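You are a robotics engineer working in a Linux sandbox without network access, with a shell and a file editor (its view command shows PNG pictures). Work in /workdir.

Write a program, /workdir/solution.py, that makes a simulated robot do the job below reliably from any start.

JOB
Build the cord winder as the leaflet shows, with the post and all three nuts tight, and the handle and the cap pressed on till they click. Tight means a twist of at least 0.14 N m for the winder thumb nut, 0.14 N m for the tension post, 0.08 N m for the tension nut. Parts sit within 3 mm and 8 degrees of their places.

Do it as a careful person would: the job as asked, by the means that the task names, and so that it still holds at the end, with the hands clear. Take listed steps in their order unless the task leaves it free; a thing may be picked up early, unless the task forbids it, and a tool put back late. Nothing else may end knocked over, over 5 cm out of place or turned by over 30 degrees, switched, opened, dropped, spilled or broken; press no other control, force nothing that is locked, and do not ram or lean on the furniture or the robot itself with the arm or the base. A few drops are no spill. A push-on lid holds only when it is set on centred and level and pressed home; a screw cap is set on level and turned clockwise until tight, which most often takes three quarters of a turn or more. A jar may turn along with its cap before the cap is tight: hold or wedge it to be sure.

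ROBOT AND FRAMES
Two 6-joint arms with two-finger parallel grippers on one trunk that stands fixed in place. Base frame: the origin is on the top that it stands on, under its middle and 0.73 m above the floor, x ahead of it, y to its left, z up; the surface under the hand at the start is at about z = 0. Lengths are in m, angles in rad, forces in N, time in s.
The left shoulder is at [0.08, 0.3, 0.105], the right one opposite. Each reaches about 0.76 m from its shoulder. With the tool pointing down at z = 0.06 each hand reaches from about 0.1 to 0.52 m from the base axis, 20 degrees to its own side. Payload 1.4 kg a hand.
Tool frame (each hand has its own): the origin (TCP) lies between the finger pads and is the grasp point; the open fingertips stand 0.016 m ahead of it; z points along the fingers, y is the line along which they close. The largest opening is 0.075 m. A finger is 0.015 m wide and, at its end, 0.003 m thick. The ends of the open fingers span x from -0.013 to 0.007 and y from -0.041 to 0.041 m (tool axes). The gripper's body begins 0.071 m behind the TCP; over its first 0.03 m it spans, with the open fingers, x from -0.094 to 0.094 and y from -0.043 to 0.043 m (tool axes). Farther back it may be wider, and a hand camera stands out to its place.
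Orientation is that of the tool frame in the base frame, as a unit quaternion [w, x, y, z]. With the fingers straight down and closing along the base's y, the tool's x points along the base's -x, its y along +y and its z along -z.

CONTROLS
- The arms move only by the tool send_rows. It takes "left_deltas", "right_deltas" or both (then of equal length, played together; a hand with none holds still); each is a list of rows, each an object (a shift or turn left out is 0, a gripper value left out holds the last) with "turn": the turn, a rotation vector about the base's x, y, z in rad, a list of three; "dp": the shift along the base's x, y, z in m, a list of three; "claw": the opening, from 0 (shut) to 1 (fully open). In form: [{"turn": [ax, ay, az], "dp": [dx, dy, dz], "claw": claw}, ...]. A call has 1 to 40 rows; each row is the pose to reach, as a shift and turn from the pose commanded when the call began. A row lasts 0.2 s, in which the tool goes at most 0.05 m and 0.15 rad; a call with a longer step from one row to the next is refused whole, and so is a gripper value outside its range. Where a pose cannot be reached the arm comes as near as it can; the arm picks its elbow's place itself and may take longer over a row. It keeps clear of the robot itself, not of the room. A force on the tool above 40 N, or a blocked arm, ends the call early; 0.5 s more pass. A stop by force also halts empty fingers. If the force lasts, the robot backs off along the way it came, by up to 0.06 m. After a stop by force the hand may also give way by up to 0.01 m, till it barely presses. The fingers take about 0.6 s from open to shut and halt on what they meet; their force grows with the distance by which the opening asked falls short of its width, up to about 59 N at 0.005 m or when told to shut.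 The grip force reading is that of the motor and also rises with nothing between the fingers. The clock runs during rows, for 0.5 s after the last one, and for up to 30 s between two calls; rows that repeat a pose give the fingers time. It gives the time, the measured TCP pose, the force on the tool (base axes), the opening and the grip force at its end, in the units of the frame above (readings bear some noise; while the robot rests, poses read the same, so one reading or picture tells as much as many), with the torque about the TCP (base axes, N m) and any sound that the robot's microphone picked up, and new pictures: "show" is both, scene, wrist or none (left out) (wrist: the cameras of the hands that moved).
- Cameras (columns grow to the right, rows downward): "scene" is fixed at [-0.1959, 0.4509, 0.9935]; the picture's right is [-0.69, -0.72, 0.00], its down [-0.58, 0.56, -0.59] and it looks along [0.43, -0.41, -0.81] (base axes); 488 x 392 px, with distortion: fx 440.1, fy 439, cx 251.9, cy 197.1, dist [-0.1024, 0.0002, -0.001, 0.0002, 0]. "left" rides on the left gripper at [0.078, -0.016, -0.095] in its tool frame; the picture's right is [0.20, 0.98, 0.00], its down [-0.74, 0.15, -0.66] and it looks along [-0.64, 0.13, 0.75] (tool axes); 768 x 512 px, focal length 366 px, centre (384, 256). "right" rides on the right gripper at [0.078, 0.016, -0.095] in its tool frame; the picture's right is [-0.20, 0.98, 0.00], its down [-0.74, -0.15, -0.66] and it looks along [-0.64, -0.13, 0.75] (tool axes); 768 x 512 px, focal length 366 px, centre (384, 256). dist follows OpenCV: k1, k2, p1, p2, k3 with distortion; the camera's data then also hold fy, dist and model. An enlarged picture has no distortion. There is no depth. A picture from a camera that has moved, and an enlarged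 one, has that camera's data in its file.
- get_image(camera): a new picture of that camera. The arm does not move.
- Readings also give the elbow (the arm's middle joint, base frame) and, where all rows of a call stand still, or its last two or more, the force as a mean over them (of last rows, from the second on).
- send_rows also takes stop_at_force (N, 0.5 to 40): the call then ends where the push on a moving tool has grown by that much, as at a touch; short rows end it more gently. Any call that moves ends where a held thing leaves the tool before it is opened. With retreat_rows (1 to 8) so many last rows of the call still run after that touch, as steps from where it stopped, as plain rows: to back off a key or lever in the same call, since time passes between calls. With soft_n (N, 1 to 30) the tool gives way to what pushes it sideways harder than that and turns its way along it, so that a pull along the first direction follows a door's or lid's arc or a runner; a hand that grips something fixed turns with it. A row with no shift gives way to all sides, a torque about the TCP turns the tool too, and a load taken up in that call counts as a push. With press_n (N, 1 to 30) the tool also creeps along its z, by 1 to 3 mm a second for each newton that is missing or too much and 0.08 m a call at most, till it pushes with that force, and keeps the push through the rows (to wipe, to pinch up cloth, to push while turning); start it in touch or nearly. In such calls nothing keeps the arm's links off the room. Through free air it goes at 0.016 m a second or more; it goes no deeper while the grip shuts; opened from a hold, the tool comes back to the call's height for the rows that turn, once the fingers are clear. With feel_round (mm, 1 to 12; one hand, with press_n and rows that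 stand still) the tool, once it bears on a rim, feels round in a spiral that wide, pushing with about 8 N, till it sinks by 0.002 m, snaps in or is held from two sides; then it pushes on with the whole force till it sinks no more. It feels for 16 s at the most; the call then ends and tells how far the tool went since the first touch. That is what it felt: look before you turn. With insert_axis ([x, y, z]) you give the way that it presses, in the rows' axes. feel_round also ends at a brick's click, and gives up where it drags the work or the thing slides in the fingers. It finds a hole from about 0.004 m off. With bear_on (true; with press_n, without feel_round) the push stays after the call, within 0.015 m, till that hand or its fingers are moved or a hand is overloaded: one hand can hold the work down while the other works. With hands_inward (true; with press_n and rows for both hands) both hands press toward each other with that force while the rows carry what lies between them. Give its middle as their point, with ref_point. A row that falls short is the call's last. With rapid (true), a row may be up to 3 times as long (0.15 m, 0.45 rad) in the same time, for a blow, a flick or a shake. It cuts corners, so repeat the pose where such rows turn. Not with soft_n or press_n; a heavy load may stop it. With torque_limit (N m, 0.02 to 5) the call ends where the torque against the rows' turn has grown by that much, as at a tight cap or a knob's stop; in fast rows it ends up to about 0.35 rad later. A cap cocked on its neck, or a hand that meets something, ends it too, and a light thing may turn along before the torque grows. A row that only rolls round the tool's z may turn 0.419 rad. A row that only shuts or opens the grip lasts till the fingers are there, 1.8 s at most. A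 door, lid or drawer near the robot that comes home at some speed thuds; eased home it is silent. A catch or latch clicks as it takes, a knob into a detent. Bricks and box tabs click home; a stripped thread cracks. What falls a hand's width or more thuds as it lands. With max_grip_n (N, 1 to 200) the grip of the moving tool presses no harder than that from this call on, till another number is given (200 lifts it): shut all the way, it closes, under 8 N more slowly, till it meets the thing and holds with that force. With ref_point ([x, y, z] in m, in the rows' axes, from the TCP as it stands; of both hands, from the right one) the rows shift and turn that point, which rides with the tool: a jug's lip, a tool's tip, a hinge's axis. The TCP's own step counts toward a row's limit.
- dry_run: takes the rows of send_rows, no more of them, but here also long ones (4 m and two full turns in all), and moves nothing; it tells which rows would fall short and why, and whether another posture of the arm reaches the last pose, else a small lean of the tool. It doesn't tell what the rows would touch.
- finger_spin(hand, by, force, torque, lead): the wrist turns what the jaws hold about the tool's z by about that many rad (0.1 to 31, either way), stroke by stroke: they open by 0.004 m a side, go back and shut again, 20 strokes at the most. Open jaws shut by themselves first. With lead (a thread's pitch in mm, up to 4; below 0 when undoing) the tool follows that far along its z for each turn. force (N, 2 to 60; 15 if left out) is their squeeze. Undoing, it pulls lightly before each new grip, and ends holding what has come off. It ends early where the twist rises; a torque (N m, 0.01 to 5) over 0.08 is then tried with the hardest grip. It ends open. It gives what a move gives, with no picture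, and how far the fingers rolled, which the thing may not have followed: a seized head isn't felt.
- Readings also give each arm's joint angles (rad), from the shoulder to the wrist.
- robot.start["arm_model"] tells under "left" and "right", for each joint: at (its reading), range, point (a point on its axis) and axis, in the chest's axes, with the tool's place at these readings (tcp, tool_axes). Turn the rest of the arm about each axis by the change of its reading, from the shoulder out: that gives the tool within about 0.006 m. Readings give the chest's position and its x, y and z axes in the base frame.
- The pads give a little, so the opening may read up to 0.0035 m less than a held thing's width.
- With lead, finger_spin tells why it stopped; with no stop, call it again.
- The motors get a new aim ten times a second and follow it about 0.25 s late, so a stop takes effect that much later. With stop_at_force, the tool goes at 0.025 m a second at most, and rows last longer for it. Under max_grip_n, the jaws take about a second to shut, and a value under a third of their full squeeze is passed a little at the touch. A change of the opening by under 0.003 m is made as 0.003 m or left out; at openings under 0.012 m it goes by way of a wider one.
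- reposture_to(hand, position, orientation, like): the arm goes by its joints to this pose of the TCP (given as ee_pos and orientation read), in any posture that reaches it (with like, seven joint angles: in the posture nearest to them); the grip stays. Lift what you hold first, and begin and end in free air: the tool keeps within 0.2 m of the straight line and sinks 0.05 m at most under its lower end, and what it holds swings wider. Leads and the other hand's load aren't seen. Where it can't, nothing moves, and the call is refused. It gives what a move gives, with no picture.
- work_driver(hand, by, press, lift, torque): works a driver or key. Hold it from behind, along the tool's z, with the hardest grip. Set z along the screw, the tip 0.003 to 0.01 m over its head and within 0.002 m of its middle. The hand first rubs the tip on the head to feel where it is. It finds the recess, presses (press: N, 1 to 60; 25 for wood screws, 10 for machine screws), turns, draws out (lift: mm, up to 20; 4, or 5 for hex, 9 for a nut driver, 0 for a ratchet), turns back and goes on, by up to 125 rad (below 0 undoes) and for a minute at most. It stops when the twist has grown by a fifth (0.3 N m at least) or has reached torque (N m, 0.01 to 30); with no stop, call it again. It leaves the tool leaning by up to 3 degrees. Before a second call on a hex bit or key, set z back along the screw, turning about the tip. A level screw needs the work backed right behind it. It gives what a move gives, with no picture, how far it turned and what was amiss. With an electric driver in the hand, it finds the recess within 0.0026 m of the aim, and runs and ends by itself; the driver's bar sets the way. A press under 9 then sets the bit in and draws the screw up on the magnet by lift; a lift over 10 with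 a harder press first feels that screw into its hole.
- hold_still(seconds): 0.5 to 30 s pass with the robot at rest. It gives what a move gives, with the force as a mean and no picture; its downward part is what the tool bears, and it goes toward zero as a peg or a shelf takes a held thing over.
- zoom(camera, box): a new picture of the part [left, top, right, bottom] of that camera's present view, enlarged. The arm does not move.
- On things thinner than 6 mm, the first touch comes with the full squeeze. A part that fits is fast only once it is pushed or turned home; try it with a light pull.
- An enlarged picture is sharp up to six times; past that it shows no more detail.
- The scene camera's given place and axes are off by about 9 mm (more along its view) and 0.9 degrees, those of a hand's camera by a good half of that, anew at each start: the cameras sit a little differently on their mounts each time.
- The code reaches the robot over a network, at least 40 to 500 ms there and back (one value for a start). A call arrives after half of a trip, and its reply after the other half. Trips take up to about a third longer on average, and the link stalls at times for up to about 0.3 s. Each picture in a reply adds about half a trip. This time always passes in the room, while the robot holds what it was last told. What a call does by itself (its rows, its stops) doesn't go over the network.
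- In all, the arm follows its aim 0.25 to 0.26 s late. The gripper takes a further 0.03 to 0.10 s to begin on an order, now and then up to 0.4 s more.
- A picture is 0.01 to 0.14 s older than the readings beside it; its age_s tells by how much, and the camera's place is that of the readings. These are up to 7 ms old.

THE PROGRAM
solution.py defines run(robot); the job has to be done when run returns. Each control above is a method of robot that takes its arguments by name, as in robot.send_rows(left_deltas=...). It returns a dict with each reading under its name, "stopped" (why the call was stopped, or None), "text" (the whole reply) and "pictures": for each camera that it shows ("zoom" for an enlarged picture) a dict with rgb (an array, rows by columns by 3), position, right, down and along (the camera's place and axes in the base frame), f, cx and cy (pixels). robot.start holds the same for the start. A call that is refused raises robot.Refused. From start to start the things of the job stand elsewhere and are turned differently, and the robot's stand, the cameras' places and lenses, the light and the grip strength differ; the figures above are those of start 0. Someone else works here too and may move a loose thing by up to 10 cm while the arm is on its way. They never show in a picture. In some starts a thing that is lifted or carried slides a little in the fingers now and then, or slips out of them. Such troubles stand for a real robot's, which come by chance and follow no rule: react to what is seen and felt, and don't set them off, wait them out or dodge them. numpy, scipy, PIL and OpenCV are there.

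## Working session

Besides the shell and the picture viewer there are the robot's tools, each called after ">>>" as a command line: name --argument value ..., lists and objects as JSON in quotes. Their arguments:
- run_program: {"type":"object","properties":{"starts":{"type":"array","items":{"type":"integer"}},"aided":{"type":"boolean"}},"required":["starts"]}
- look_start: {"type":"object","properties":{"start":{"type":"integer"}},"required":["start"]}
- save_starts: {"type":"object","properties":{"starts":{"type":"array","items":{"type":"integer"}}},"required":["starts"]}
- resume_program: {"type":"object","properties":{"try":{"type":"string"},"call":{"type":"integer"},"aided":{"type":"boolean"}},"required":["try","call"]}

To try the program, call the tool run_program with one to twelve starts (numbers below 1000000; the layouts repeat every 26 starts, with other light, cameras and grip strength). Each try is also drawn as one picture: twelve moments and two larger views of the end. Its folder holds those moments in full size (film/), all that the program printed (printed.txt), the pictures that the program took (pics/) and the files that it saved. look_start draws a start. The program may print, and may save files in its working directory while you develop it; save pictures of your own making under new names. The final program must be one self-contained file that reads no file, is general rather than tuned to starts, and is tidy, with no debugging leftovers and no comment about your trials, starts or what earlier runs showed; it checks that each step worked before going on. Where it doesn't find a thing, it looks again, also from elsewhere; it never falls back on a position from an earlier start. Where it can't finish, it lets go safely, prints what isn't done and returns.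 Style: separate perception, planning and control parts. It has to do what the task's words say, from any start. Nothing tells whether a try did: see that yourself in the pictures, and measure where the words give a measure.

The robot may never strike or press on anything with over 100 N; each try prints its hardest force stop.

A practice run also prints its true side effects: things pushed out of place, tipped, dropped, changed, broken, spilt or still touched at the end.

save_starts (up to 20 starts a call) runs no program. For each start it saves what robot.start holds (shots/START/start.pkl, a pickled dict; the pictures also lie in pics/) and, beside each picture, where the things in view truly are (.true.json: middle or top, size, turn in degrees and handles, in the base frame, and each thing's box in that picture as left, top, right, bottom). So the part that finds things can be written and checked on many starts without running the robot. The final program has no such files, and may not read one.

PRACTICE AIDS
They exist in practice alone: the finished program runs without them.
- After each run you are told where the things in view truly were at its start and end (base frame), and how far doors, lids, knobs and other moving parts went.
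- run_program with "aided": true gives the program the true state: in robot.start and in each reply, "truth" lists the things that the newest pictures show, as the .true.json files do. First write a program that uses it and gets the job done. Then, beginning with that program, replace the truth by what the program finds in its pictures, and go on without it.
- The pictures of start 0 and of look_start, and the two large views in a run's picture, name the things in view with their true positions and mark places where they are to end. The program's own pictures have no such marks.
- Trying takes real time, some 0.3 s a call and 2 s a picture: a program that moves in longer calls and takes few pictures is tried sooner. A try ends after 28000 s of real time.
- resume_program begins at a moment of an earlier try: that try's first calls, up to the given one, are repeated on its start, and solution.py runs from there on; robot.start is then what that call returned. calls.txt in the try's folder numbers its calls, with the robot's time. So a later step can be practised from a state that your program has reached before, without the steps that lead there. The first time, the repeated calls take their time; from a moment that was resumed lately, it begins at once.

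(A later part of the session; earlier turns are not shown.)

```bash
cd /workdir && cat src/k_job.py
```

```text
# ======================================================================================
# The job
# ======================================================================================

class Step:
    """One part of the leaflet and its place on the plate, or on the crank wheel where x is None (lengths in mm).

    gates: the heights over its place at which it has to find a way in.
    tooth: the turn in degrees by which to feel for teeth or flats at the last gate.
    twist: the torque in N m that makes it tight. snaps: it is pressed on till it clicks.
    end: the height over its place to which the hand leads it before it is fastened or let go."""

    def __init__(self, name, kind, x, z, gates, tooth=0, twist=0.0, snaps=False, flipped=False, end=-3):
        self.name, self.kind, self.on_crank, self.twist, self.snaps = name, kind, x is None, twist, snaps
        self.place = pose(np.array([PIN_X if x is None else x, 0, z]) * MM) @ (kind.flip if flipped else np.eye(4))
        self.gates, self.tooth, self.fastens, self.end = np.array(gates) * MM, tooth * DEG, bool(twist or snaps), end * MM


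STEPS = [Step("reel pinion", PINION, REEL_X, 16, [80.4, 71.5]),
         Step("idler gear", IDLER, IDLER_X, 16, [26.4, 19.5, 9.4], tooth=4),
         Step("crank wheel", CRANK, CRANK_X, 16, [48, 39.5, 9.4], tooth=3),
         Step("crank handle", HANDLE, None, 38, [24], snaps=True, end=5),
         Step("idler cap", CAP, IDLER_X, 36.8, [5.6], snaps=True),
         Step("thumb nut on the crank wheel", THUMB_NUT, CRANK_X, 55, [9], twist=0.14, end=2),
         Step("drive flange", DRIVE_FLANGE, REEL_X, 29.5, [66.9, 56.5, 5.5], tooth=12),
         Step("reel core", CORE, REEL_X, 35.3, [61.1, 5.6]),
         Step("top flange", TOP_FLANGE, REEL_X, 73, [23.4, 13, 5.7]),
         Step("thumb nut on the reel", THUMB_NUT, REEL_X, 87, [9.4], twist=0.14, end=2),
         Step("tension post", POST, POST_X, 5.9, [8.1], twist=0.14, end=1),
         Step("lower tension disc", DISC, POST_X, 46.7, [25.6], end=1.5),
         Step("upper tension disc", DISC, POST_X, 51.4, [24.6], flipped=True, end=1.5),
         Step("tension spring", SPRING, POST_X, 52.4, [23.6], end=1),
         Step("cord guide", GUIDE, SLOT_X, 2, [12]),
         Step("tension nut", TENSION_NUT, POST_X, 66, [10], twist=0.08, end=3)]


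class Handling:
    """Finds loose parts and gets them into a hand in the right way."""

    def __init__(self, rig, survey):
        self.rig, self.room, self.survey = rig, rig.room, survey
        self.misses = []

    def rooms(self, part):
        return {arm.model: self.rig.room_of(arm).without(part) for arm in self.rig.arms.values()}

    def takings(self, part, awkward=False):
        grasps = grasps_of(part, ground_of(part, self.room.things), awkward)
        found = [taking for arm, room in self.rooms(part).items() for taking in takings_of(arm, room, part, grasps)]
        for missed in (hand for hand in self.misses if np.linalg.norm(hand[:3, 3] - part.middle) < part.mesh.size + 15 * MM):
            for taking in found:
                taking.cost += 4 * np.exp(5 * (np.trace(missed[:3, :3].T @ (part.pose @ taking.grasp.hand)[:3, :3]) - 3))
        return sorted(found, key=lambda taking: taking.cost)

    def take(self, part, taking):
        """Take a part; a way of taking it that fails is avoided afterwards."""
        self.misses.append(part.pose @ taking.grasp.hand)
        hold = Hold.take(self.rig, part, taking)
        self.misses.pop()
        return hold

    def spots(self, part):
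        ground = np.argwhere(grown(self.survey.tabletop, -12)) * SEARCH_GRID.pitch + SEARCH_GRID.corner
        return free_spots(self.room.without(part), ground, list(self.rooms(part)), part)

    def find(self, kind, upright=1.0):
        """A loose part of a kind, freshly looked at; one with its z as upright as given is preferred."""
        for _ in range(5):
            if kind in self.survey.missing() and (kind is DISC or not self.survey.loose(kind)):
                self.survey.search([kind], self.survey.last_known.get(kind))
            parts = self.survey.loose(kind)
            if not parts:
                break
            part = min(parts, key=lambda part: -part.pose[2, 2] * upright)
            if self.survey.inspect(part):
                return part
        raise Trouble(f"the {kind.name} cannot be found")

    def plan(self, part, goal_for):
        """The cost of getting a part to a goal, the first taking, and the layover to which that leads, if any."""
        plans = []
        for awkward in (False, True):
            plans.append(plan_fetching(self.rooms(part), part, self.takings(part, awkward), goal_for, self.spots(part)))
            if plans[-1][1]:
                break
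        return plans[-1]

    def fetch(self, step, goal_for):
        """Take the step's part so that it can be brought to its goal, first turning it or making room if need be."""
        for _ in range(8):
            part = self.find(step.kind, step.place[2, 2])
            cost, taking, layover = self.plan(part, goal_for)
            DEV.say(' plan %.1f' % cost, taking and (taking.arm.side, round(taking.grasp.lean / DEG)), 'layover' if layover else '')  #DEV
            if taking is None:
                self.make_room(part, goal_for)
                continue
            hold = self.take(part, taking)
            if layover is None:
                return hold
            hold.set_down(layover.goal_for(hold.grasp))
        raise Trouble(f"the {step.kind.name} cannot be brought the right way up")

    def make_room(self, part, goal_for):
        """Make a part easier to take, by moving a neighbour aside or by sliding the part itself."""
        neighbours = sorted((other for other in self.survey.loose() if other is not part and other.kind is not DISC),
                            key=lambda other: np.linalg.norm(other.middle - part.middle) - other.mesh.size)[:4]
        if self.clear_for(lambda: self.plan(part, goal_for)[1], neighbours):
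            return
        for suffices in (True, False):
            if self.shove(part, suffices) or self.clear_for(functools.partial(self.plan_shove, part, suffices), neighbours):
                return
        raise Trouble(f"the {part.kind.name} cannot be taken as it lies")

    def clear_for(self, planner, neighbours):
        """Move one of some parts aside if the planner then finds a plan. Tells whether one was moved."""
        things = self.room.things
        for group in [[other] for other in neighbours] + [neighbours]:
            self.room.things = [thing for thing in things if thing not in group]
            helps = planner()
            self.room.things = things
            if helps and (any(self.set_aside(other) for other in group) or any(self.shove(other, False) for other in group)):
                return True
        return False

    def set_aside(self, part):
        """Move a part to a roomy place. Tells whether that could be done, or the part has gone by itself."""
        if not self.survey.inspect(part):
            return True
        layover = Layover(part, self.spots(part))
        for awkward in (False, True):
            taking = plan_transfer(self.rooms(part), self.takings(part, awkward), layover.goal_for)[1]
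            if taking:
                DEV.say(' aside', part.kind.name, taking.arm.side, round(taking.grasp.lean / DEG))  #DEV
                hold = self.take(part, taking)
                hold.set_down(layover.goal_for(hold.grasp))
                return True
        return False

    def plan_shove(self, part, suffices):
        """The taking behind a part and a way to slide it to a handier place, or None; suffices: it can be taken there."""
        rooms, ground = self.rooms(part), ground_of(part, self.room.things)
        if holders_near(self.room.things, part.kind, part.middle, 7 * MM):
            return None
        grasps = grasps_of(part, ground)
        for way in ways_to_ease(self.room.without(part), list(rooms), part):
            moved = Thing(part.mesh, shifted(part.pose, way), part.kind)
            if suffices and sum(len(takings_of(arm, room, moved, grasps)) for arm, room in rooms.items()) < 3:
                continue
            shoves = [shove_along(arm, Room([*room.things, part]), part, ground, way) for arm, room in rooms.items()]
            if any(shoves) and self.survey.tabletop[SEARCH_GRID.index(moved.middle)]:
                return min(filter(None, shoves), key=lambda taking: taking.cost), way
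        return None

    def shove(self, part, suffices):
        """Slide a part to a handier place. Tells whether there was a way to."""
        plan = self.plan_shove(part, suffices)
        if plan:
            DEV.say(' shove', part.kind.name, plan[0].arm.side, plan[1] * 1e3, 180 - tilt_of(part.pose @ plan[0].grasp.hand) / DEG)  #DEV
            Hold.shove(self.rig, part, *plan)
        return plan is not None

    def put_away(self, hold):
        """Leave a part that is in a hand at a roomy place, or else where it was taken."""
        lying = Thing(hold.part.mesh, hold.kind.flip, hold.kind)
        goal = Layover(lying, self.spots(hold.part)).goal_for(hold.grasp)
        hold.set_down(Goal(np.concatenate([goal.poses, hold.origin[None]]), np.r_[goal.costs, 20], goal.lift))


class Job:
    """Builds the winder step by step."""

    def __init__(self, robot):
        self.rig = Rig(robot)
        self.room, self.survey, self.handling = self.rig.room, None, None
        self.placed, self.fastened, self.done = {}, set(), []

    def prepare(self):
        """Find everything, and clear the plate."""
        self.survey = Survey(self.rig, *self.rig.get_bearings())
        self.handling = Handling(self.rig, self.survey)
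        self.survey.search(KIT)
        self.room.things = [thing for thing in self.room.things if thing.mesh is not LOW_THINGS]
        DEV.surveyed(self)  #DEV

    def persist(self, action, tries):
        """Repeat an action till it tells that it is done, recovering from troubles. Tells whether it came to that."""
        for _ in range(tries):
            try:
                self.recover()
                if action():
                    return True
            except Trouble as trouble:
                print("Trying again, as", trouble)
                self.rig.troubled = True
        return False

    def recover(self):
        """After a trouble, get the working hand empty and clear."""
        hold, arm = self.rig.hold, self.rig.working
        if hold and hold.part in self.survey.mounted:
            hold.let_go(30 * MM)
        elif hold and hold.is_held():
            hold.arm.rise(20 * MM)
            self.handling.put_away(hold)
        elif hold:
            hold.part.pose, self.rig.hold = hold.pose, None
            self.survey.forget(hold.part)
        if self.rig.troubled and arm:
            arm.relax()
            arm.set_gap(min(arm.gap + 8 * MM * (arm.gap < self.rig.NARROW or arm.squeezing), FULL_OPENING))
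            arm.rise(30 * MM)
        self.rig.troubled = False

    def clear_plate(self):
        """Move one loose part off the plate. Tells whether none is left that could be moved."""
        plate = Room(thing for thing in self.room.things if thing.mesh is PLATE)
        for part in self.survey.loose():
            over = apply(part.pose, part.kind.skin[:, :3]) * [1, 1, 0] + 5 * MM * EZ
            if plate.gaps(over, 0.0, 10 * MM).min() < -4 * MM and self.handling.set_aside(part):
                return False
        return True

    def build(self):
        for step in STEPS:
            DEV.step(self, step)  #DEV
            self.persist(self.clear_plate, 8)
            if not self.persist(functools.partial(self.advance, step), 12):
                return
            self.done.append(step)

    def finish(self):
        """Let go, park the arms and tell what is not done."""
        self.persist(lambda: self.rig.working is None or self.rig.park(self.rig.working) is None, 4)
        left = [step.name for step in STEPS if step not in self.done]
        print("Not done: " + ", ".join(left) if left else "The cord winder is built.")

    @property
    def crank(self):
        return next((part for part in self.placed.values() if part.kind is CRANK), None)

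    def seat_of(self, step):
        return (self.crank.pose if step.on_crank else self.rig.calibration.plate) @ step.place

    def goal_of(self, step, grasp):
        """The ways to put a step's part, so held, in its place; one to be pressed or screwed is best held from above."""
        kind = step.kind
        turns = np.pi + np.arange(-75, 76, 7.5) * DEG if kind is CRANK else np.array([0, np.pi]) if kind is GUIDE else full_circle(24)
        costs = 3 * np.abs(turns - np.pi) * (kind is CRANK) + 2.0 * (step.fastens and grasp.lean > 10 * DEG)
        seat = self.seat_of(step) @ (kind.flip if kind.reversible and grasp.lean > 90 * DEG else np.eye(4))
        return Goal(spun(seat, turns), costs if grasp.width > Grasp.THIN else np.inf, step.gates[0] + 10 * MM)

    def advance(self, step):
        """Bring a step's part one stage on: onto its spindle, down to its seat, or fast. Tells whether it is built in."""
        height = self.check(step) if step in self.placed else None
        if height is not None and height < 2.5 * MM and (step in self.fastened or not step.fastens):
            return True
        hold, seat = self.put_on(step) if height is None else self.retake(step, height)
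        for gate in step.gates[1:]:
            if height is None or gate < height + 3 * MM:
                seat = hold.lead_through(seat, gate, step.tooth * (gate == step.gates[-1]))
            if seat is None:
                raise Trouble(f"the {step.name} does not go down")
        if height is not None or step.gates[-1] - 7 * MM > step.end:
            hold.glide(shifted(seat, step.end * EZ), 5 * MM)
        left = hold.pose
        if step.fastens and hold.grasp.lean < 12 * DEG:
            if hold.press_home() if step.snaps else Screwing(hold, seat, step.twist).run():
                self.fastened.add(step)
            left = seat
        hold.let_go(max(30 * MM, step.gates[0] - 12 * MM), left)
        return False

    def sight_seat(self, step, arm, view, load=()):
        """The motion that takes a step's seat from where it is thought to be to where a view shows it."""
        shift = self.rig.misplacement(view, load)
        if step.on_crank:
            crank = self.crank
            picture = arm.enlarged(view, crank.middle, crank.mesh.size + 10 * MM)
            fit = fit_seated(view, picture, CRANK, shift @ crank.pose, [*self.room.without(crank).things, *load])
            DEV.say('  crank', fit.support, fit.visible, difference(view.camera @ fit.pose, shift @ crank.pose) * DEV.U6)  #DEV
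            if fit.support > 0.35:
                seen, before = view.camera @ fit.pose, shift @ self.seat_of(step)
                crank.pose = upright(*crank.pose[:3, 3], azimuth((inv(shift) @ seen)[:3, 0]))
                shift = shifted(shift, (apply(seen, step.place[:3, 3]) - before[:3, 3]) * [1, 1, 0])
        return shift

    def put_on(self, step):
        """Fetch the step's part and lead it past its first gate. Gives the hold and the seat as the hand finds it."""
        hold = self.handling.fetch(step, functools.partial(self.goal_of, step))
        self.rig.listen()
        for _ in range(4):
            goal = self.goal_of(step, hold.grasp)
            turn = inv(self.seat_of(step)) @ hold.carry_over(goal)
            view, planned = hold.look(), self.seat_of(step) @ turn
            seat = self.sight_seat(step, hold.arm, view, [Thing(hold.part.mesh, hold.pose, hold.kind)]) @ planned
            DEV.hover(hold, seat, planned)  #DEV
            if tilt_of(hold.pose @ inv(seat)) > 8 * DEG:
                continue
            if step.kind is POST:
                hold.gauge(view, shifted(seat, step.gates[0] * EZ + 9 * MM * self.rig.calibration.plate[:3, 0]))
            found = hold.lead_through(seat, step.gates[0])
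            if found is not None and not (step.kind.tips and hold.has_tipped()):
                self.placed[step] = hold.part
                self.survey.mounted.add(hold.part)
                self.fastened.discard(step)
                return hold, found
            hold.arm.withdraw(goal.lift - hold.height_over(seat))
        raise Trouble(f"the {step.name} does not go on")

    def retake(self, step, height):
        """Grip a part that is on its spindle at a height over its seat; a part to be fastened is gripped from above."""
        part = self.placed[step]
        ground = part.kind.bottom(part.pose) - 5 * MM * (part.kind is DISC)
        grasps = [grasp for grasp in grasps_of(part, ground) if grasp.lean < 10 * DEG or not step.fastens]
        takings = [taking for arm, room in self.handling.rooms(part).items() for taking in takings_of(arm, room, part, grasps)]
        if not takings:
            raise Trouble(f"the {step.name} cannot be gripped where it is")
        taking = min(takings, key=lambda taking: taking.cost + 3 * taking.grasp.lean)
        arm = self.rig.arms[taking.arm.side]
        part.pose = self.sight_seat(step, arm, Hold.hover(self.rig, arm, part, taking)) @ part.pose
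        Hold.come_down(arm, part, taking.grasp)
        return Hold.close(self.rig, arm, part, taking.grasp), shifted(part.pose, -height * EZ)

    def check(self, step):
        """How high over its seat a placed part is seen to be; None if it is not there after all."""
        part, avoid, best = self.placed[step], [], None
        rises = np.unique(np.round(np.r_[0, 4 * MM, 8 * MM, step.gates[1:], step.gates[0] - 4 * MM], 3))
        for attempt in range(3):
            arm = self.rig.working
            near = arm and not attempt and np.linalg.norm(arm.hand[:3, 3] - part.middle) < 0.13
            arm, view = (arm, self.rig.look(arm)) if near else self.rig.look_at(part.middle, part.mesh.size, avoid)
            avoid.append(unit(view.camera[:3, 3] - part.middle))
            seat = self.seat_of(step)
            seat = turned(seat, (azimuth(part.pose[:3, 0]) - azimuth(seat[:3, 0])) * EZ)
            shown = self.sight_seat(step, arm, view) @ seat
            picture = arm.enlarged(view, part.middle, part.mesh.size + 12 * MM + 0.5 * rises[-1])
            others = self.room.without(part).things
            fit = fit_seated(view, picture, step.kind, shown, others, rises)
            seen = Thing(part.mesh, view.camera @ fit.pose, part.kind)
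            miss = difference(seen.pose, shown)
            DEV.checked(view, step, fit, miss, shown)  #DEV
            if fit.visible > 0.25 and np.linalg.norm(miss[:2]) < 3.5 * MM and Scan(view).has_colour(seen, others):
                best = max(best or (0,), (fit.support, miss[2], miss[5]))
                if fit.support > 0.4 and miss[2] < 2.5 * MM or fit.support > 0.5 and step.fastens and step not in self.fastened:
                    break
        if best is None or best[0] < 0.3:
            self.survey.forget(self.placed.pop(step))
            return None
        _, height, turn = best
        seat = self.seat_of(step)
        seat = turned(seat, (azimuth(part.pose[:3, 0]) - azimuth(seat[:3, 0]) + turn) * EZ)
        part.pose = shifted(seat, height * (height > 2.5 * MM) * EZ)
        return height


def run(robot):
    job = Job(robot)
    DEV.job = job  #DEV
    try:
        job.prepare()
        job.build()
    except Trouble as trouble:
        print("Giving up, as", trouble)
        job.rig.troubled = True
    job.finish()
```

```bash
cd /workdir && cat src/c_models.py src/f_scanning.py
```

```text
# ======================================================================================
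# Models of the hand, the fixtures and the parts (lengths in mm, measured from pictures)
# ======================================================================================

TOOTH = [(-3.5, 2.4), (0.0, 1.9), (2.4, 0.68)]
FULL_OPENING = 75 * MM
FINGER_TIP = np.array([[6.5, 0, 16], [-5.7, 0, 16]]) * MM
FINGER_SKEW = rot(np.array([0.38, -0.35, 0.29]) * DEG)


def mirrored(solids, side):
    return [(loops * [1, -1, 1])[:, ::-1] for loops in solids] if side == "left" else solids


def finger_solids(gap):
    """The right hand's fingers in its tool frame, each from its sections as (z, outer y)."""
    solids = []
    for sign, sections in ((1, [(-61.4, 24.7), (-53.5, 24.8), (-11.1, 7.5), (16, 3.0)]),
                           (-1, [(-61.4, 23.4), (-47.4, 23.1), (-10.4, 7.8), (16, 3.1)])):
        loops = []
        for z, outer in sections:
            inner, back = np.interp(z, [-61.4, 16], [4.2, 0]), np.interp(z, [-61.4, 16], [-78.2, -6.3])
            loops.append([(6.3, inner, z), (6.3, outer, z), (back, outer, z), (back, inner, z)])
        loops = np.array(loops) + [0, gap / MM / 2, 0]
        caps = np.repeat(loops[[0, -1]].mean(1, keepdims=True), 4, 1)
        loops = np.concatenate([caps[:1], loops, caps[1:]])
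        solids.append((loops if sign > 0 else (loops * [1, -1, 1])[:, ::-1]) @ FINGER_SKEW.T)
    return solids


@functools.lru_cache(32)
def hand_meshes(gap, side):
    """The fingers and the palm."""
    half = gap / MM / 2
    palm = [box(-87, 8, -half - 26, -half + 37, -75, -59), box(-87, -3, -48, 48, -100, -64)]
    return Mesh(*mirrored(finger_solids(gap), side)), Mesh(*mirrored(palm, side))


@functools.lru_cache(32)
def hand_spheres(gap):
    """Spheres (x, y, z, radius) that fill the hand, with a margin that grows away from the fingertips."""
    spheres = []
    for z in (14.5, 11.5, 7.5, 2, -5, -13, -22, -32, -43, -54):
        inner, back = np.interp(z, [-61.4, 16], [4.2, 0]), np.interp(z, [-61.4, 16], [-77.5, -5.6])
        radius = (np.interp(z, [-50, -11, 16], [24.5, 7.8, 3.0]) - inner) / 2
        first, last = back + 1.2 * radius, 6.5 - radius
        spheres += [(x, sign * (gap / MM / 2 + inner + radius), z, radius + 0.04 * (14.5 - z)) for sign in (1, -1)
                    for x in np.linspace(first, last, int((last - first) / max(1.4 * radius, 4)) + 2)]
    spheres += [(x, sign * (gap / MM / 2 + y), -42 + 0.42 * (x + 56), 7)
                for x, y, sign in lattice(np.linspace(-56, -88, 5), [7, 18], [1, -1])]
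    width = max(gap / MM / 2 + 37, 48) - 10
    spheres += [(x, y, -70, 14) for x, y in lattice(np.linspace(-80, 0, 6), np.linspace(-width, width, 7))]
    spheres += [(x, y, -95, 26) for x, y in lattice([-72, -44, -14], [-30, 0, 30])]
    spheres += [(x, y, -102, 22) for x, y in lattice([30, 60, 88], [-14, 14])]
    spheres += [(-44, 0, z, 38) for z in (-125, -166)]
    return np.array(spheres) * MM


# Spheres that fill the upper arm, the forearm and the wrist at zero angles, by the number of their link.
ARM_SPHERES = {1: np.array([(20, 0, z, 50) for z in (130, 200, 264)]) * MM,
               2: np.array([(x, 0, 324, 45) for x in (60, 120, 190, 265)]) * MM,
               3: np.array([(x, 0, 250, 38) for x in (305, 335)]) * MM}
UPPER_ARM = Mesh(*[cylinder(55, z, z + 30, 12, (20, 0)) for z in range(0, 300, 30)])
FOLDED_ARM = Mesh(cylinder(60, 0, 400), box(-160, 245, -70, 70, 140, 520))
SHOULDER = Mesh(box(-45, 44, -104, 104, 0, 8), cylinder(48, 0, 140))
POLE = Mesh(cylinder(56, 0, 25), cylinder(30, 0, 1000))

PLATE_TOP, WASHER_TOP = 14, 16
CRANK_X, IDLER_X, REEL_X, POST_X, SLOT_X = -101, -40.5, 0, 62.4, 106.5
PLATE_OUTLINE = rounded_box(-158.4, 127, -47.9, 47.9, 10)


def spindle(x, washer, shoulder, tip):
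    return [cylinder(washer, PLATE_TOP - 1, WASHER_TOP, 24, (x, 0)),
            lathe([(0, 15), (5, 15), (5, shoulder), (3, shoulder + 0.5), (3, tip), (0, tip)], 16, (x, 0))]


PLATE = Mesh(prism(PLATE_OUTLINE, 0, PLATE_TOP),
             cylinder(3.3, 13, 14.02, 16, (POST_X, 0)),
             box(SLOT_X - 2.95, SLOT_X + 2.95, -6.45, 6.45, 13, 14.02),
             *[cylinder(4.8, 13, 18.4, 16, (x, y)) for x in (-147, 115.6) for y in (-36.1, 36.1)],
             *spindle(CRANK_X, 15, 55, 64), *spindle(IDLER_X, 10, 35, 42.4), *spindle(REEL_X, 9, 87, 96.4))
LETTERING = box(28, 100, -42, -28, 13, 14.02)

BOARD_TOP, BOARD_HOLE = 12, (67.5, 12.8, 22)
BOARD = Mesh(box(-92.3, 92.3, -112.7, 112.7, 0, BOARD_TOP),
             tube(3.4, 11, 11, BOARD_HOLE[2], 24) + [*BOARD_HOLE[:2], 0],
             lathe([(0, 11), (16, 11), (16, 19.4), (7.5, 19.4), (7.5, 22.3), (0, 22.3)], 24, (-52.4, 75)),
             cylinder(2.5, 11, 21, 16, (65, -45)), box(67, 81, 65, 85, 11, 24.7))

# The leaflet's frame lies in its face; the wall stands behind it.
LEAFLET_FACE = pose(np.array([0, -96.5, 1.5]) * MM, rot(60 * DEG * EX))
LEAFLET = Mesh(box(-211, 211, 0, 301, -3, 0))
BEHIND_LEAFLET = Mesh(box(-215, 215, -90, 100, 0, 12), box(-215, 215, 30, 100, 0, 230), box(-2000, 2000, 150, 500, 0, 1500))
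# What the hands keep clear of till the table has been searched: parts anywhere, and cones beside the leaflet.
LOW_THINGS, TALL_THINGS = Mesh(box(-400, 900, -900, 900, 0, 70)), Mesh(box(215, 700, -45, 150, 0, 170))
CONE = Mesh(lathe([(0, 0), (47, 0), (44, 70), (37, 145), (17, 145), (15, 165), (0, 165)], 24))


class Kind:
    """A kind of part. Its frame stands on its underside, as it is built in.

    tone: its lightness, redness and warmth against those of the table.
    waists: where the fingers may take it, each a radius and the lowest and highest z in mm, the best first.
    sides: for a part that is not round, the azimuths along which the fingers may close, one list for each waist.
    period: the turn after which it looks the same; zero for a round part.
    reversible: it fits either way up. blind: its ends differ mainly by the bore in the lower one.
    stands: it stands firmly on the table. tips: a light push turns it between the fingers."""

    def __init__(self, name, tone, mesh, waists, squeeze=30, sides=None, period=0.0, reversible=False, blind=False, stands=True,
                 tips=False):
        self.name, self.mesh, self.squeeze, self.period, self.reversible = name, mesh, squeeze, period, reversible
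        self.waists, self.sides, self.blind, self.stands, self.tips = np.array(waists) * MM, sides, blind, stands, tips
        self.tone, self.height = np.float32(tone), mesh.vertices[:, 2].max()
        self.flip = turned(np.eye(4), np.pi * EX, [0, 0, self.height / 2])
        self.skin = np.c_[self.spread_points(60), np.zeros(60)]
        self.rests = []
        for normal in [-EZ, *mesh.resting_normals()]:
            if all(self.apart(normal, -rest[2, :3]) > 12 * DEG for rest in self.rests):
                self.rests.append(self.grounded(pose(rotation=rot(swing_between(normal, -EZ))), 0.0))

    def apart(self, a, b):
        """How much two directions in the part's frame differ, given its symmetry."""
        if self.sides:
            return angle_between(a, b)
        a, b = (abs(v[2]) if self.reversible else v[2] for v in (a, b))
        return abs(np.arcsin(np.clip(a, -1, 1)) - np.arcsin(np.clip(b, -1, 1)))

    def spread_points(self, count):
        points = np.vstack([self.mesh.vertices, self.mesh.middles])
        distances, chosen = np.linalg.norm(points - self.mesh.centre, axis=1), []
        for _ in range(count):
            chosen.append(points[distances.argmax()])
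            distances = np.minimum(distances, np.linalg.norm(points - chosen[-1], axis=1))
        return np.array(chosen)

    def bottom(self, T):
        return (self.mesh.vertices @ T[2, :3]).min() + T[2, 3]

    def grounded(self, T, level):
        return shifted(T, (level - self.bottom(T)) * EZ)


def gear(teeth):
    return prism(gear_outline(teeth, 1.25 * teeth - 0.18), 0, 9.4)


def knurled_nut(radius, hub, height):
    return Mesh(lathe([(3.9, 0), (hub, 0), (hub, 4.1), (radius, 4.1), (radius, height), (3.4, height)]))


YELLOW, BLUE, WHITE, WOOD = (-0.35, 0.09, 1.03), (-0.7, -0.5, -1.0), (0.12, -0.06, -0.13), (-0.3, 0.15, 0.2)
ORANGE, BLACK, RED, STEEL = (-0.3, 0.51, 0.75), (-1.03, -0.12, -0.29), (-0.58, 1.02, 0.35), (0.05, -0.08, -0.22)
BRASS, GREEN = (-0.45, 0.17, 0.85), (-0.54, -0.53, 0.03)
PIN_X, ARM_TOP = 50, 37.5
PINION = Kind("reel pinion", YELLOW, Mesh(gear(12), cylinder(11.15, 9, 13), lathe([(0, 10), (8.8, 10), (8.8, 18.8), (0, 18.8)], 6),
                                  tube(5.3, 7.55, 10, 69.4, 24)), [(7.55, 50, 70), (7.55, 24, 50)], period=60 * DEG)
IDLER = Kind("idler gear", BLUE, Mesh(gear(20), tube(5.3, 10.03, 9, 19.4)), [(10, 11, 20), (27.2, 1.5, 9.4)], period=18 * DEG)
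CRANK = Kind("crank wheel", WHITE, Mesh(gear(28), tube(5.3, 12.9, 9, ARM_TOP), prism(stadium(7, PIN_X, 9), 29.4, ARM_TOP - 0.01),
                                 lathe([(0, 37), (3.95, 37), (3.95, 59.5), (3, 61.8), (0, 61.8)], 16, (PIN_X, 0))),
             [(12.9, 20, 38)], squeeze=45, sides=[[90, 270]], period=360 * DEG)
HANDLE = Kind("crank handle", WOOD, Mesh(lathe([(5, 0), (7.9, 0), (9.4, 3), (9.4, 33.3), (7.3, 35.7), (0, 35.7), (0, 25), (4.2, 25)])),
              [(9.4, 16, 33)], squeeze=45, blind=True)
CAP = Kind("idler cap", ORANGE, Mesh(lathe([(3.6, 0), (8.95, 0), (8.95, 9.9), (7.55, 11.1), (0, 11.1), (0, 8), (3.2, 8)])),
           [(9, 2, 10)], squeeze=45, blind=True)
THUMB_NUT = Kind("thumb nut", BLACK, knurled_nut(11.6, 7.45, 14), [(11.8, 3, 14)])
DRIVE_FLANGE = Kind("drive flange", BLACK, Mesh(np.array([ring(r, z, 36) for r, z in [
    (hexagon(17.6), 0), (28.05, 0), (28.05, 5.1), (14.15, 5.1), (14.15, 11.4), (hexagon(17.2), 11.4)]])),
    [(14.1, 6, 11.5), (28, 1.2, 5)], period=60 * DEG)
CORE = Kind("reel core", WOOD, Mesh(tube(14.5, 17, 0, 43.4)), [(17, 26, 44)], squeeze=8, reversible=True)
TOP_FLANGE = Kind("top flange", RED, Mesh(lathe([(7.95, 0), (14, 0), (14, 6.8), (28.2, 6.8), (28.2, 11.7), (7.95, 11.7)], 40)), [(28, 3, 12)])
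POST = Kind("tension post", STEEL, Mesh(lathe([(0, 0), (2.75, 0), (2.75, 8.1), (8.95, 8.1), (8.95, 36.7), (7.6, 36.7), (7.6, 43.8),
                                        (2.55, 43.8), (2.55, 70), (0, 70)], 24)), [(9, 22, 37), (9, 8, 22), (2.55, 46, 68)], squeeze=45, stands=False)
DISC = Kind("tension disc", STEEL, Mesh(lathe([(3.35, 3.7), (8.9, 3.7), (13.95, 0), (14, 0), (14, 0.9), (9, 4.7), (3.35, 4.7)]), crease=25 * DEG),
            [(14, -4, 4.5)], squeeze=22, tips=True)
SPRING = Kind("tension spring", STEEL, Mesh(tube(4.0, 4.7, 0, 13.4, 20)), [(4.6, 4, 14)], squeeze=8, reversible=True, tips=True)
TENSION_NUT = Kind("tension nut", BRASS, knurled_nut(9.65, 6, 13), [(9.8, 3, 13)])
GUIDE = Kind("cord guide", GREEN, Mesh(on_end(prism(stadium(12, 48.2, 9.05), -3.88, 3.88)),
                                on_end(cylinder(4.95, -4.15, 4.15, 16, (48.9, 0))), box(-2.6, 2.6, -6, 6, 0, 12.5)),
             [(4, 26, 42), (9.05, 30, 48)], sides=[[0, 180], [90, 270]], period=180 * DEG, stands=False)
KIT = [PINION, IDLER, CRANK, HANDLE, CAP, THUMB_NUT, THUMB_NUT, DRIVE_FLANGE, CORE, TOP_FLANGE, POST, DISC, DISC, SPRING,
       TENSION_NUT, GUIDE]

# Where the board's holders keep parts, in the board's frame.
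HOLDERS = [(DISC, pose(np.array([-53, -41, 17.2]) * MM)), (DISC, pose(np.array([12, -41, 21]) * MM) @ DISC.flip),
           (GUIDE, pose(np.array([74, 75, 12.5]) * MM)), (POST, pose(np.array([*BOARD_HOLE[:2], BOARD_HOLE[2] - 8.1]) * MM))]


# ======================================================================================
# Perception: what lies on the table
# ======================================================================================

def grown(mask, pixels):
    """A mask widened by some pixels, or narrowed if they are fewer than none."""
    disc = cv2.getStructuringElement(cv2.MORPH_ELLIPSE, (2 * abs(int(pixels)) + 1,) * 2)
    return (cv2.dilate if pixels > 0 else cv2.erode)(mask.astype(np.uint8), disc) > 0


def tones_against_table(view):
    """A view's tones less those of the table; the grey fingers tell what the table looks like in this light."""
    tones = view.picture.tones()
    fingers = grown(view.picture.paint(np.zeros(tones.shape[:2], np.uint8), *view.hand_parts[0]), -4)
    table, samples = np.median(tones[fingers], axis=0) + np.float32([0.74, 0.12, 0.28]), tones[::6, ::6].reshape(-1, 3)
    for reach in (0.1, 0.06):
        near = samples[np.linalg.norm((samples - table) * [0.2, 1, 1], axis=1) < reach]
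        table = np.median(near, axis=0) if len(near) > 200 else table
    return tones - table


def even_ground(tones, region, tone, leeway):
    """Where in a region the tones are those of a ground that changes only slowly about a tone."""
    def near(reference, reach):
        away = tones - reference
        return region & (np.hypot(away[..., 1], away[..., 2]) < reach * leeway) & (away[..., 0] > -0.7) & (away[..., 0] < 0.6)

    weights = near(tone, 1.4).astype(np.float32)[..., None]
    sums = cv2.blur(np.concatenate([tones * weights, weights], -1), (81, 81))
    return near((sums[..., :3] + 0.02 * tone) / (sums[..., 3:] + 0.02), 1.0)


@functools.lru_cache(2)
def face_and_features(mesh):
    """The top face of the plate or the board, and what stands on it."""
    slab, *features = mesh.solids
    return Mesh(np.concatenate([slab[2:] - [0, 0, 0.1], slab[2:]])[[1, 0, 2, 3]]), Mesh(*features, *[LETTERING] * (mesh is PLATE))


class Scan:
    """A wide view, taken apart into bare ground, known things and what is strange."""

    def __init__(self, view):
        self.view, self.tones = view, tones_against_table(view)
        self.hand = view.hand_mask(view.picture, 7)
        slopes = sum(cv2.Sobel(self.tones, cv2.CV_32F, *order, scale=1 / 8) ** 2 for order in ((1, 0), (0, 1))).sum(-1)
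        self.sharp = slopes > 0.035 ** 2 + 12 * np.median(slopes[::4, ::4])
        self.table = grown(grown(even_ground(self.tones, ~self.hand, np.zeros(3, np.float32), 0.07) & ~self.sharp, -3), 3)
        self.known = self.strange = np.zeros_like(self.hand)
        self.colours = {}

    def outline(self, mesh, T):
        return self.view.picture.paint(np.zeros(self.hand.shape, np.uint8), mesh, inv(self.view.camera) @ T) > 0

    def coloured(self, kind):
        """Where the picture has the colour of a kind of part."""
        if kind.tone.tobytes() not in self.colours:
            away = self.tones - kind.tone
            hue = np.hypot(away[..., 1], away[..., 2]) / (0.09 + 0.3 * np.linalg.norm(kind.tone[1:]))
            self.colours[kind.tone.tobytes()] = (hue < 1) & (np.abs(away[..., 0]) < 0.6) & ~self.table
        return self.colours[kind.tone.tobytes()]

    def scale(self, point):
        """Pixels to a metre at a point."""
        return self.view.picture.f / max(apply(inv(self.view.camera), point)[2], 0.05)

    def bare_on(self, fixture):
        """Where the plate or the board shows as it is, with nothing on it."""
        margin = 2 + 2.5 * MM * self.scale(fixture.middle)
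        face, features = (self.outline(mesh, fixture.pose) for mesh in face_and_features(fixture.mesh))
        inside = grown(face, -margin) & ~grown(features, margin) & ~self.hand
        rest = grown(self.outline(fixture.mesh, fixture.pose), margin) & ~inside
        if inside.sum() < 200:
            return rest
        tone = np.median(self.tones[inside], axis=0)
        hues, hue = self.tones[..., 1:], tone[1:]
        away = hues - np.clip(hues @ hue / (hue @ hue), 0, 1)[..., None] * hue
        return even_ground(self.tones, inside, tone, 0.1) & ~self.sharp | rest & (np.hypot(away[..., 0], away[..., 1]) < 0.13)

    def hidden(self, things):
        """What the hand, its arm and the tall fixtures hide."""
        mask = self.outline(UPPER_ARM, self.view.arm.links(self.view.q)[1])
        for thing in things:
            if thing.mesh in (SHOULDER, POLE, LEAFLET, CONE, FOLDED_ARM):
                mask |= self.outline(thing.mesh, thing.pose)
        return grown(mask, 6) | self.hand

    def explain(self, part):
        """Strike a part off what is strange."""
        self.known = self.known | grown(self.outline(part.mesh, part.pose), 3 + 3.5 * MM * self.scale(part.middle))
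        self.strange = self.strange & ~self.known

    def compare(self, things, tabletop):
        """Mark as strange what none of the things explains; tabletop holds the search grid's cells on the table."""
        for thing in things:
            if thing.kind:
                self.explain(thing)
            elif thing.mesh in (PLATE, BOARD):
                self.known = self.known | self.bare_on(thing)
        ground = self.view.on_level(np.indices(self.hand.shape[::-1]).T, 5 * MM)
        strange = tabletop[SEARCH_GRID.index(ground)] & ~self.table & ~self.hidden(things) & ~self.known
        self.strange = grown(grown(grown(strange, 2), -4), 2)

    def plain(self, part, things):
        """Where a part is not hidden by the hand or by another thing."""
        covers = [self.outline(mesh, self.view.camera @ T) for mesh, T in hiding(self.view, things, part.middle, part.mesh.size)
                  if mesh not in (PLATE, BOARD) and np.linalg.norm(apply(T, mesh.centre)) < self.distance(part.middle) + 20 * MM]
        return ~self.hand & ~np.any(covers, axis=0)

    def distance(self, point):
        return np.linalg.norm(point - self.view.camera[:3, 3])

    def lacks(self, part, things):
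        """Whether the place of a part is in plain view and has nothing of its colour."""
        if self.distance(part.middle) > 0.5 or not self.view.picture.contains(self.view.pixels(part.middle), 25):
            return False
        place = grown(self.outline(part.mesh, part.pose), 6 * MM * self.scale(part.middle))
        plain = place & self.plain(part, things) & ~self.hidden(things)
        return plain.sum() > 0.8 * place.sum() and (plain & self.coloured(part.kind)).sum() < 0.03 * place.sum()

    def has_colour(self, part, things):
        """Whether what can be seen of a fitted part has its colour."""
        inside = self.outline(part.mesh, part.pose) & self.plain(part, [thing for thing in things if thing.middle[2] > part.middle[2]])
        DEV.say('  colour', inside.sum(), self.coloured(part.kind)[inside].mean() if inside.any() else 0)  #DEV
        return inside.any() and self.coloured(part.kind)[inside].mean() > 0.25

    def leads(self, blob):
        """The kinds of part that a patch of the picture may show, each with the point at which to look for it."""
        found = {}
        for kind in dict.fromkeys(KIT):
            piece = (blob & self.coloured(kind)).astype(np.float32)
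            left, top, width, height = cv2.boundingRect(piece.astype(np.uint8))
            scale = self.scale(self.view.on_level([left + width / 2, top + height / 2], 10 * MM))
            if piece.sum() > (0.12 * kind.mesh.size ** 2 + 10e-6) * scale ** 2 and max(width, height) < 0.17 * scale:
                pixel = cv2.minMaxLoc(cv2.stackBlur(piece, (2 * int(1.3 * kind.mesh.size * scale) + 1,) * 2))[3]
                found[kind] = self.view.on_level(pixel, 5 * MM + kind.mesh.centre[2] / 2)
        return found

    def bears_out(self, part):
        """Whether a fitted part fills a strange patch of its own colour that ends at its outline."""
        inside, scale = self.outline(part.mesh, part.pose) & ~self.hand, self.scale(part.middle)
        around = grown(inside, 4 + 5 * MM * scale) & ~grown(inside, 2 + 1.5 * MM * scale)
        coloured = self.coloured(part.kind)
        if not inside.any():
            return False
        DEV.share = np.array([coloured[inside].mean(), self.strange[inside].mean(), (coloured & ~self.known)[around].mean()])  #DEV
        filled = coloured[inside].mean() > 0.4 and self.strange[inside].mean() > (0.3 if part.kind in (HANDLE, CORE) else 0.55)
        return filled and (coloured & ~self.known)[around].mean() < 0.3


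def blobs_of(mask):
    """The connected patches of a mask, the largest first."""
    count, labels, stats, _ = cv2.connectedComponentsWithStats(mask.astype(np.uint8))
    return [labels == i for i in sorted(range(1, count), key=lambda i: -stats[i, cv2.CC_STAT_AREA])[:30]]


def tabletop_of(bare):
    """The cells of the search grid that lie on the table, from those that were seen bare."""
    patches = blobs_of(grown(grown(bare, -2), 2))
    cells = np.argwhere(np.any([patch for patch in patches if patch.sum() > 0.2 * patches[0].sum()], axis=0))
    hull = cv2.convexHull(cells[:, ::-1].astype(np.int32))
    return grown(cv2.fillConvexPoly(np.zeros(bare.shape, np.uint8), hull, 1), -2)


def possible_cones(stand, bare, tabletop):
    """The foremost places beside the leaflet at which cones of cord may stand, as the table was not seen bare there."""
    covered = (ndimage.distance_transform_edt(~bare) * SEARCH_GRID.pitch > 41 * MM) & grown(tabletop, 30)
    cones = []
    for x in np.r_[-625:-264:30, 265:720:20]:
        points = apply(stand, lattice([x], np.arange(-15, 110, 5), [0]) * MM)
        cones += [Thing(CONE, upright(*point[:2])) for point in points[covered[SEARCH_GRID.index(points)]][:1]]
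    return cones


def likely_parts(view, picture, leads, things, guesses):
    """Of the kinds that the leads name, those that fit an enlarged picture, the one that explains most of it first."""
    fits = [(fit, kind) for kind, point in leads.items()
            for fit in search_part(view, picture, kind, point, 9 * MM + 0.4 * kind.mesh.size, things, guesses)[:1]]
    fits = sorted((item for item in fits if item[0].support > 0.35 and item[0].visible > 0.7), key=lambda item: -item[0].evidence)
    DEV.fits = {kind: fit for fit, kind in fits}  #DEV
    return [Thing(kind.mesh, view.camera @ fit.pose, kind) for fit, kind in fits]


class Poll:
    """How a part lies, as several views tell it."""

    def __init__(self, kind):
        self.kind, self.votes = kind, []

    def alike(self, a, b):
        agreement = a[:3, 2] @ b[:3, 2]
        return (abs(agreement) if self.kind.reversible else agreement) > 0.95 and (self.kind is not CRANK or a[:3, 0] @ b[:3, 0] > 0.95)

    def add(self, view, fits, weight):
        fresh = []
        for fit in fits:
            T = view.camera @ fit.pose
            if fit.support > 0.33 and not any(self.alike(T, other) for other, _ in fresh):
                fresh.append((T, weight * (fit.support - 0.27) * max(fit.evidence, 0) / max(fits[0].evidence, 1e-9)))
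        self.votes += fresh

    def result(self):
        """The likeliest pose, and by how much it leads."""
        totals = [sum(weight for other, weight in self.votes if self.alike(T, other)) + 1e-3 * own for T, own in self.votes]
        best = self.votes[int(np.argmax(totals))][0]
        rivals = [total for (T, _), total in zip(self.votes, totals) if not self.alike(T, best)]
        return best @ self.kind.flip if self.kind.reversible and best[2, 2] < 0 else best, max(totals) - max(rivals, default=0.0)
```

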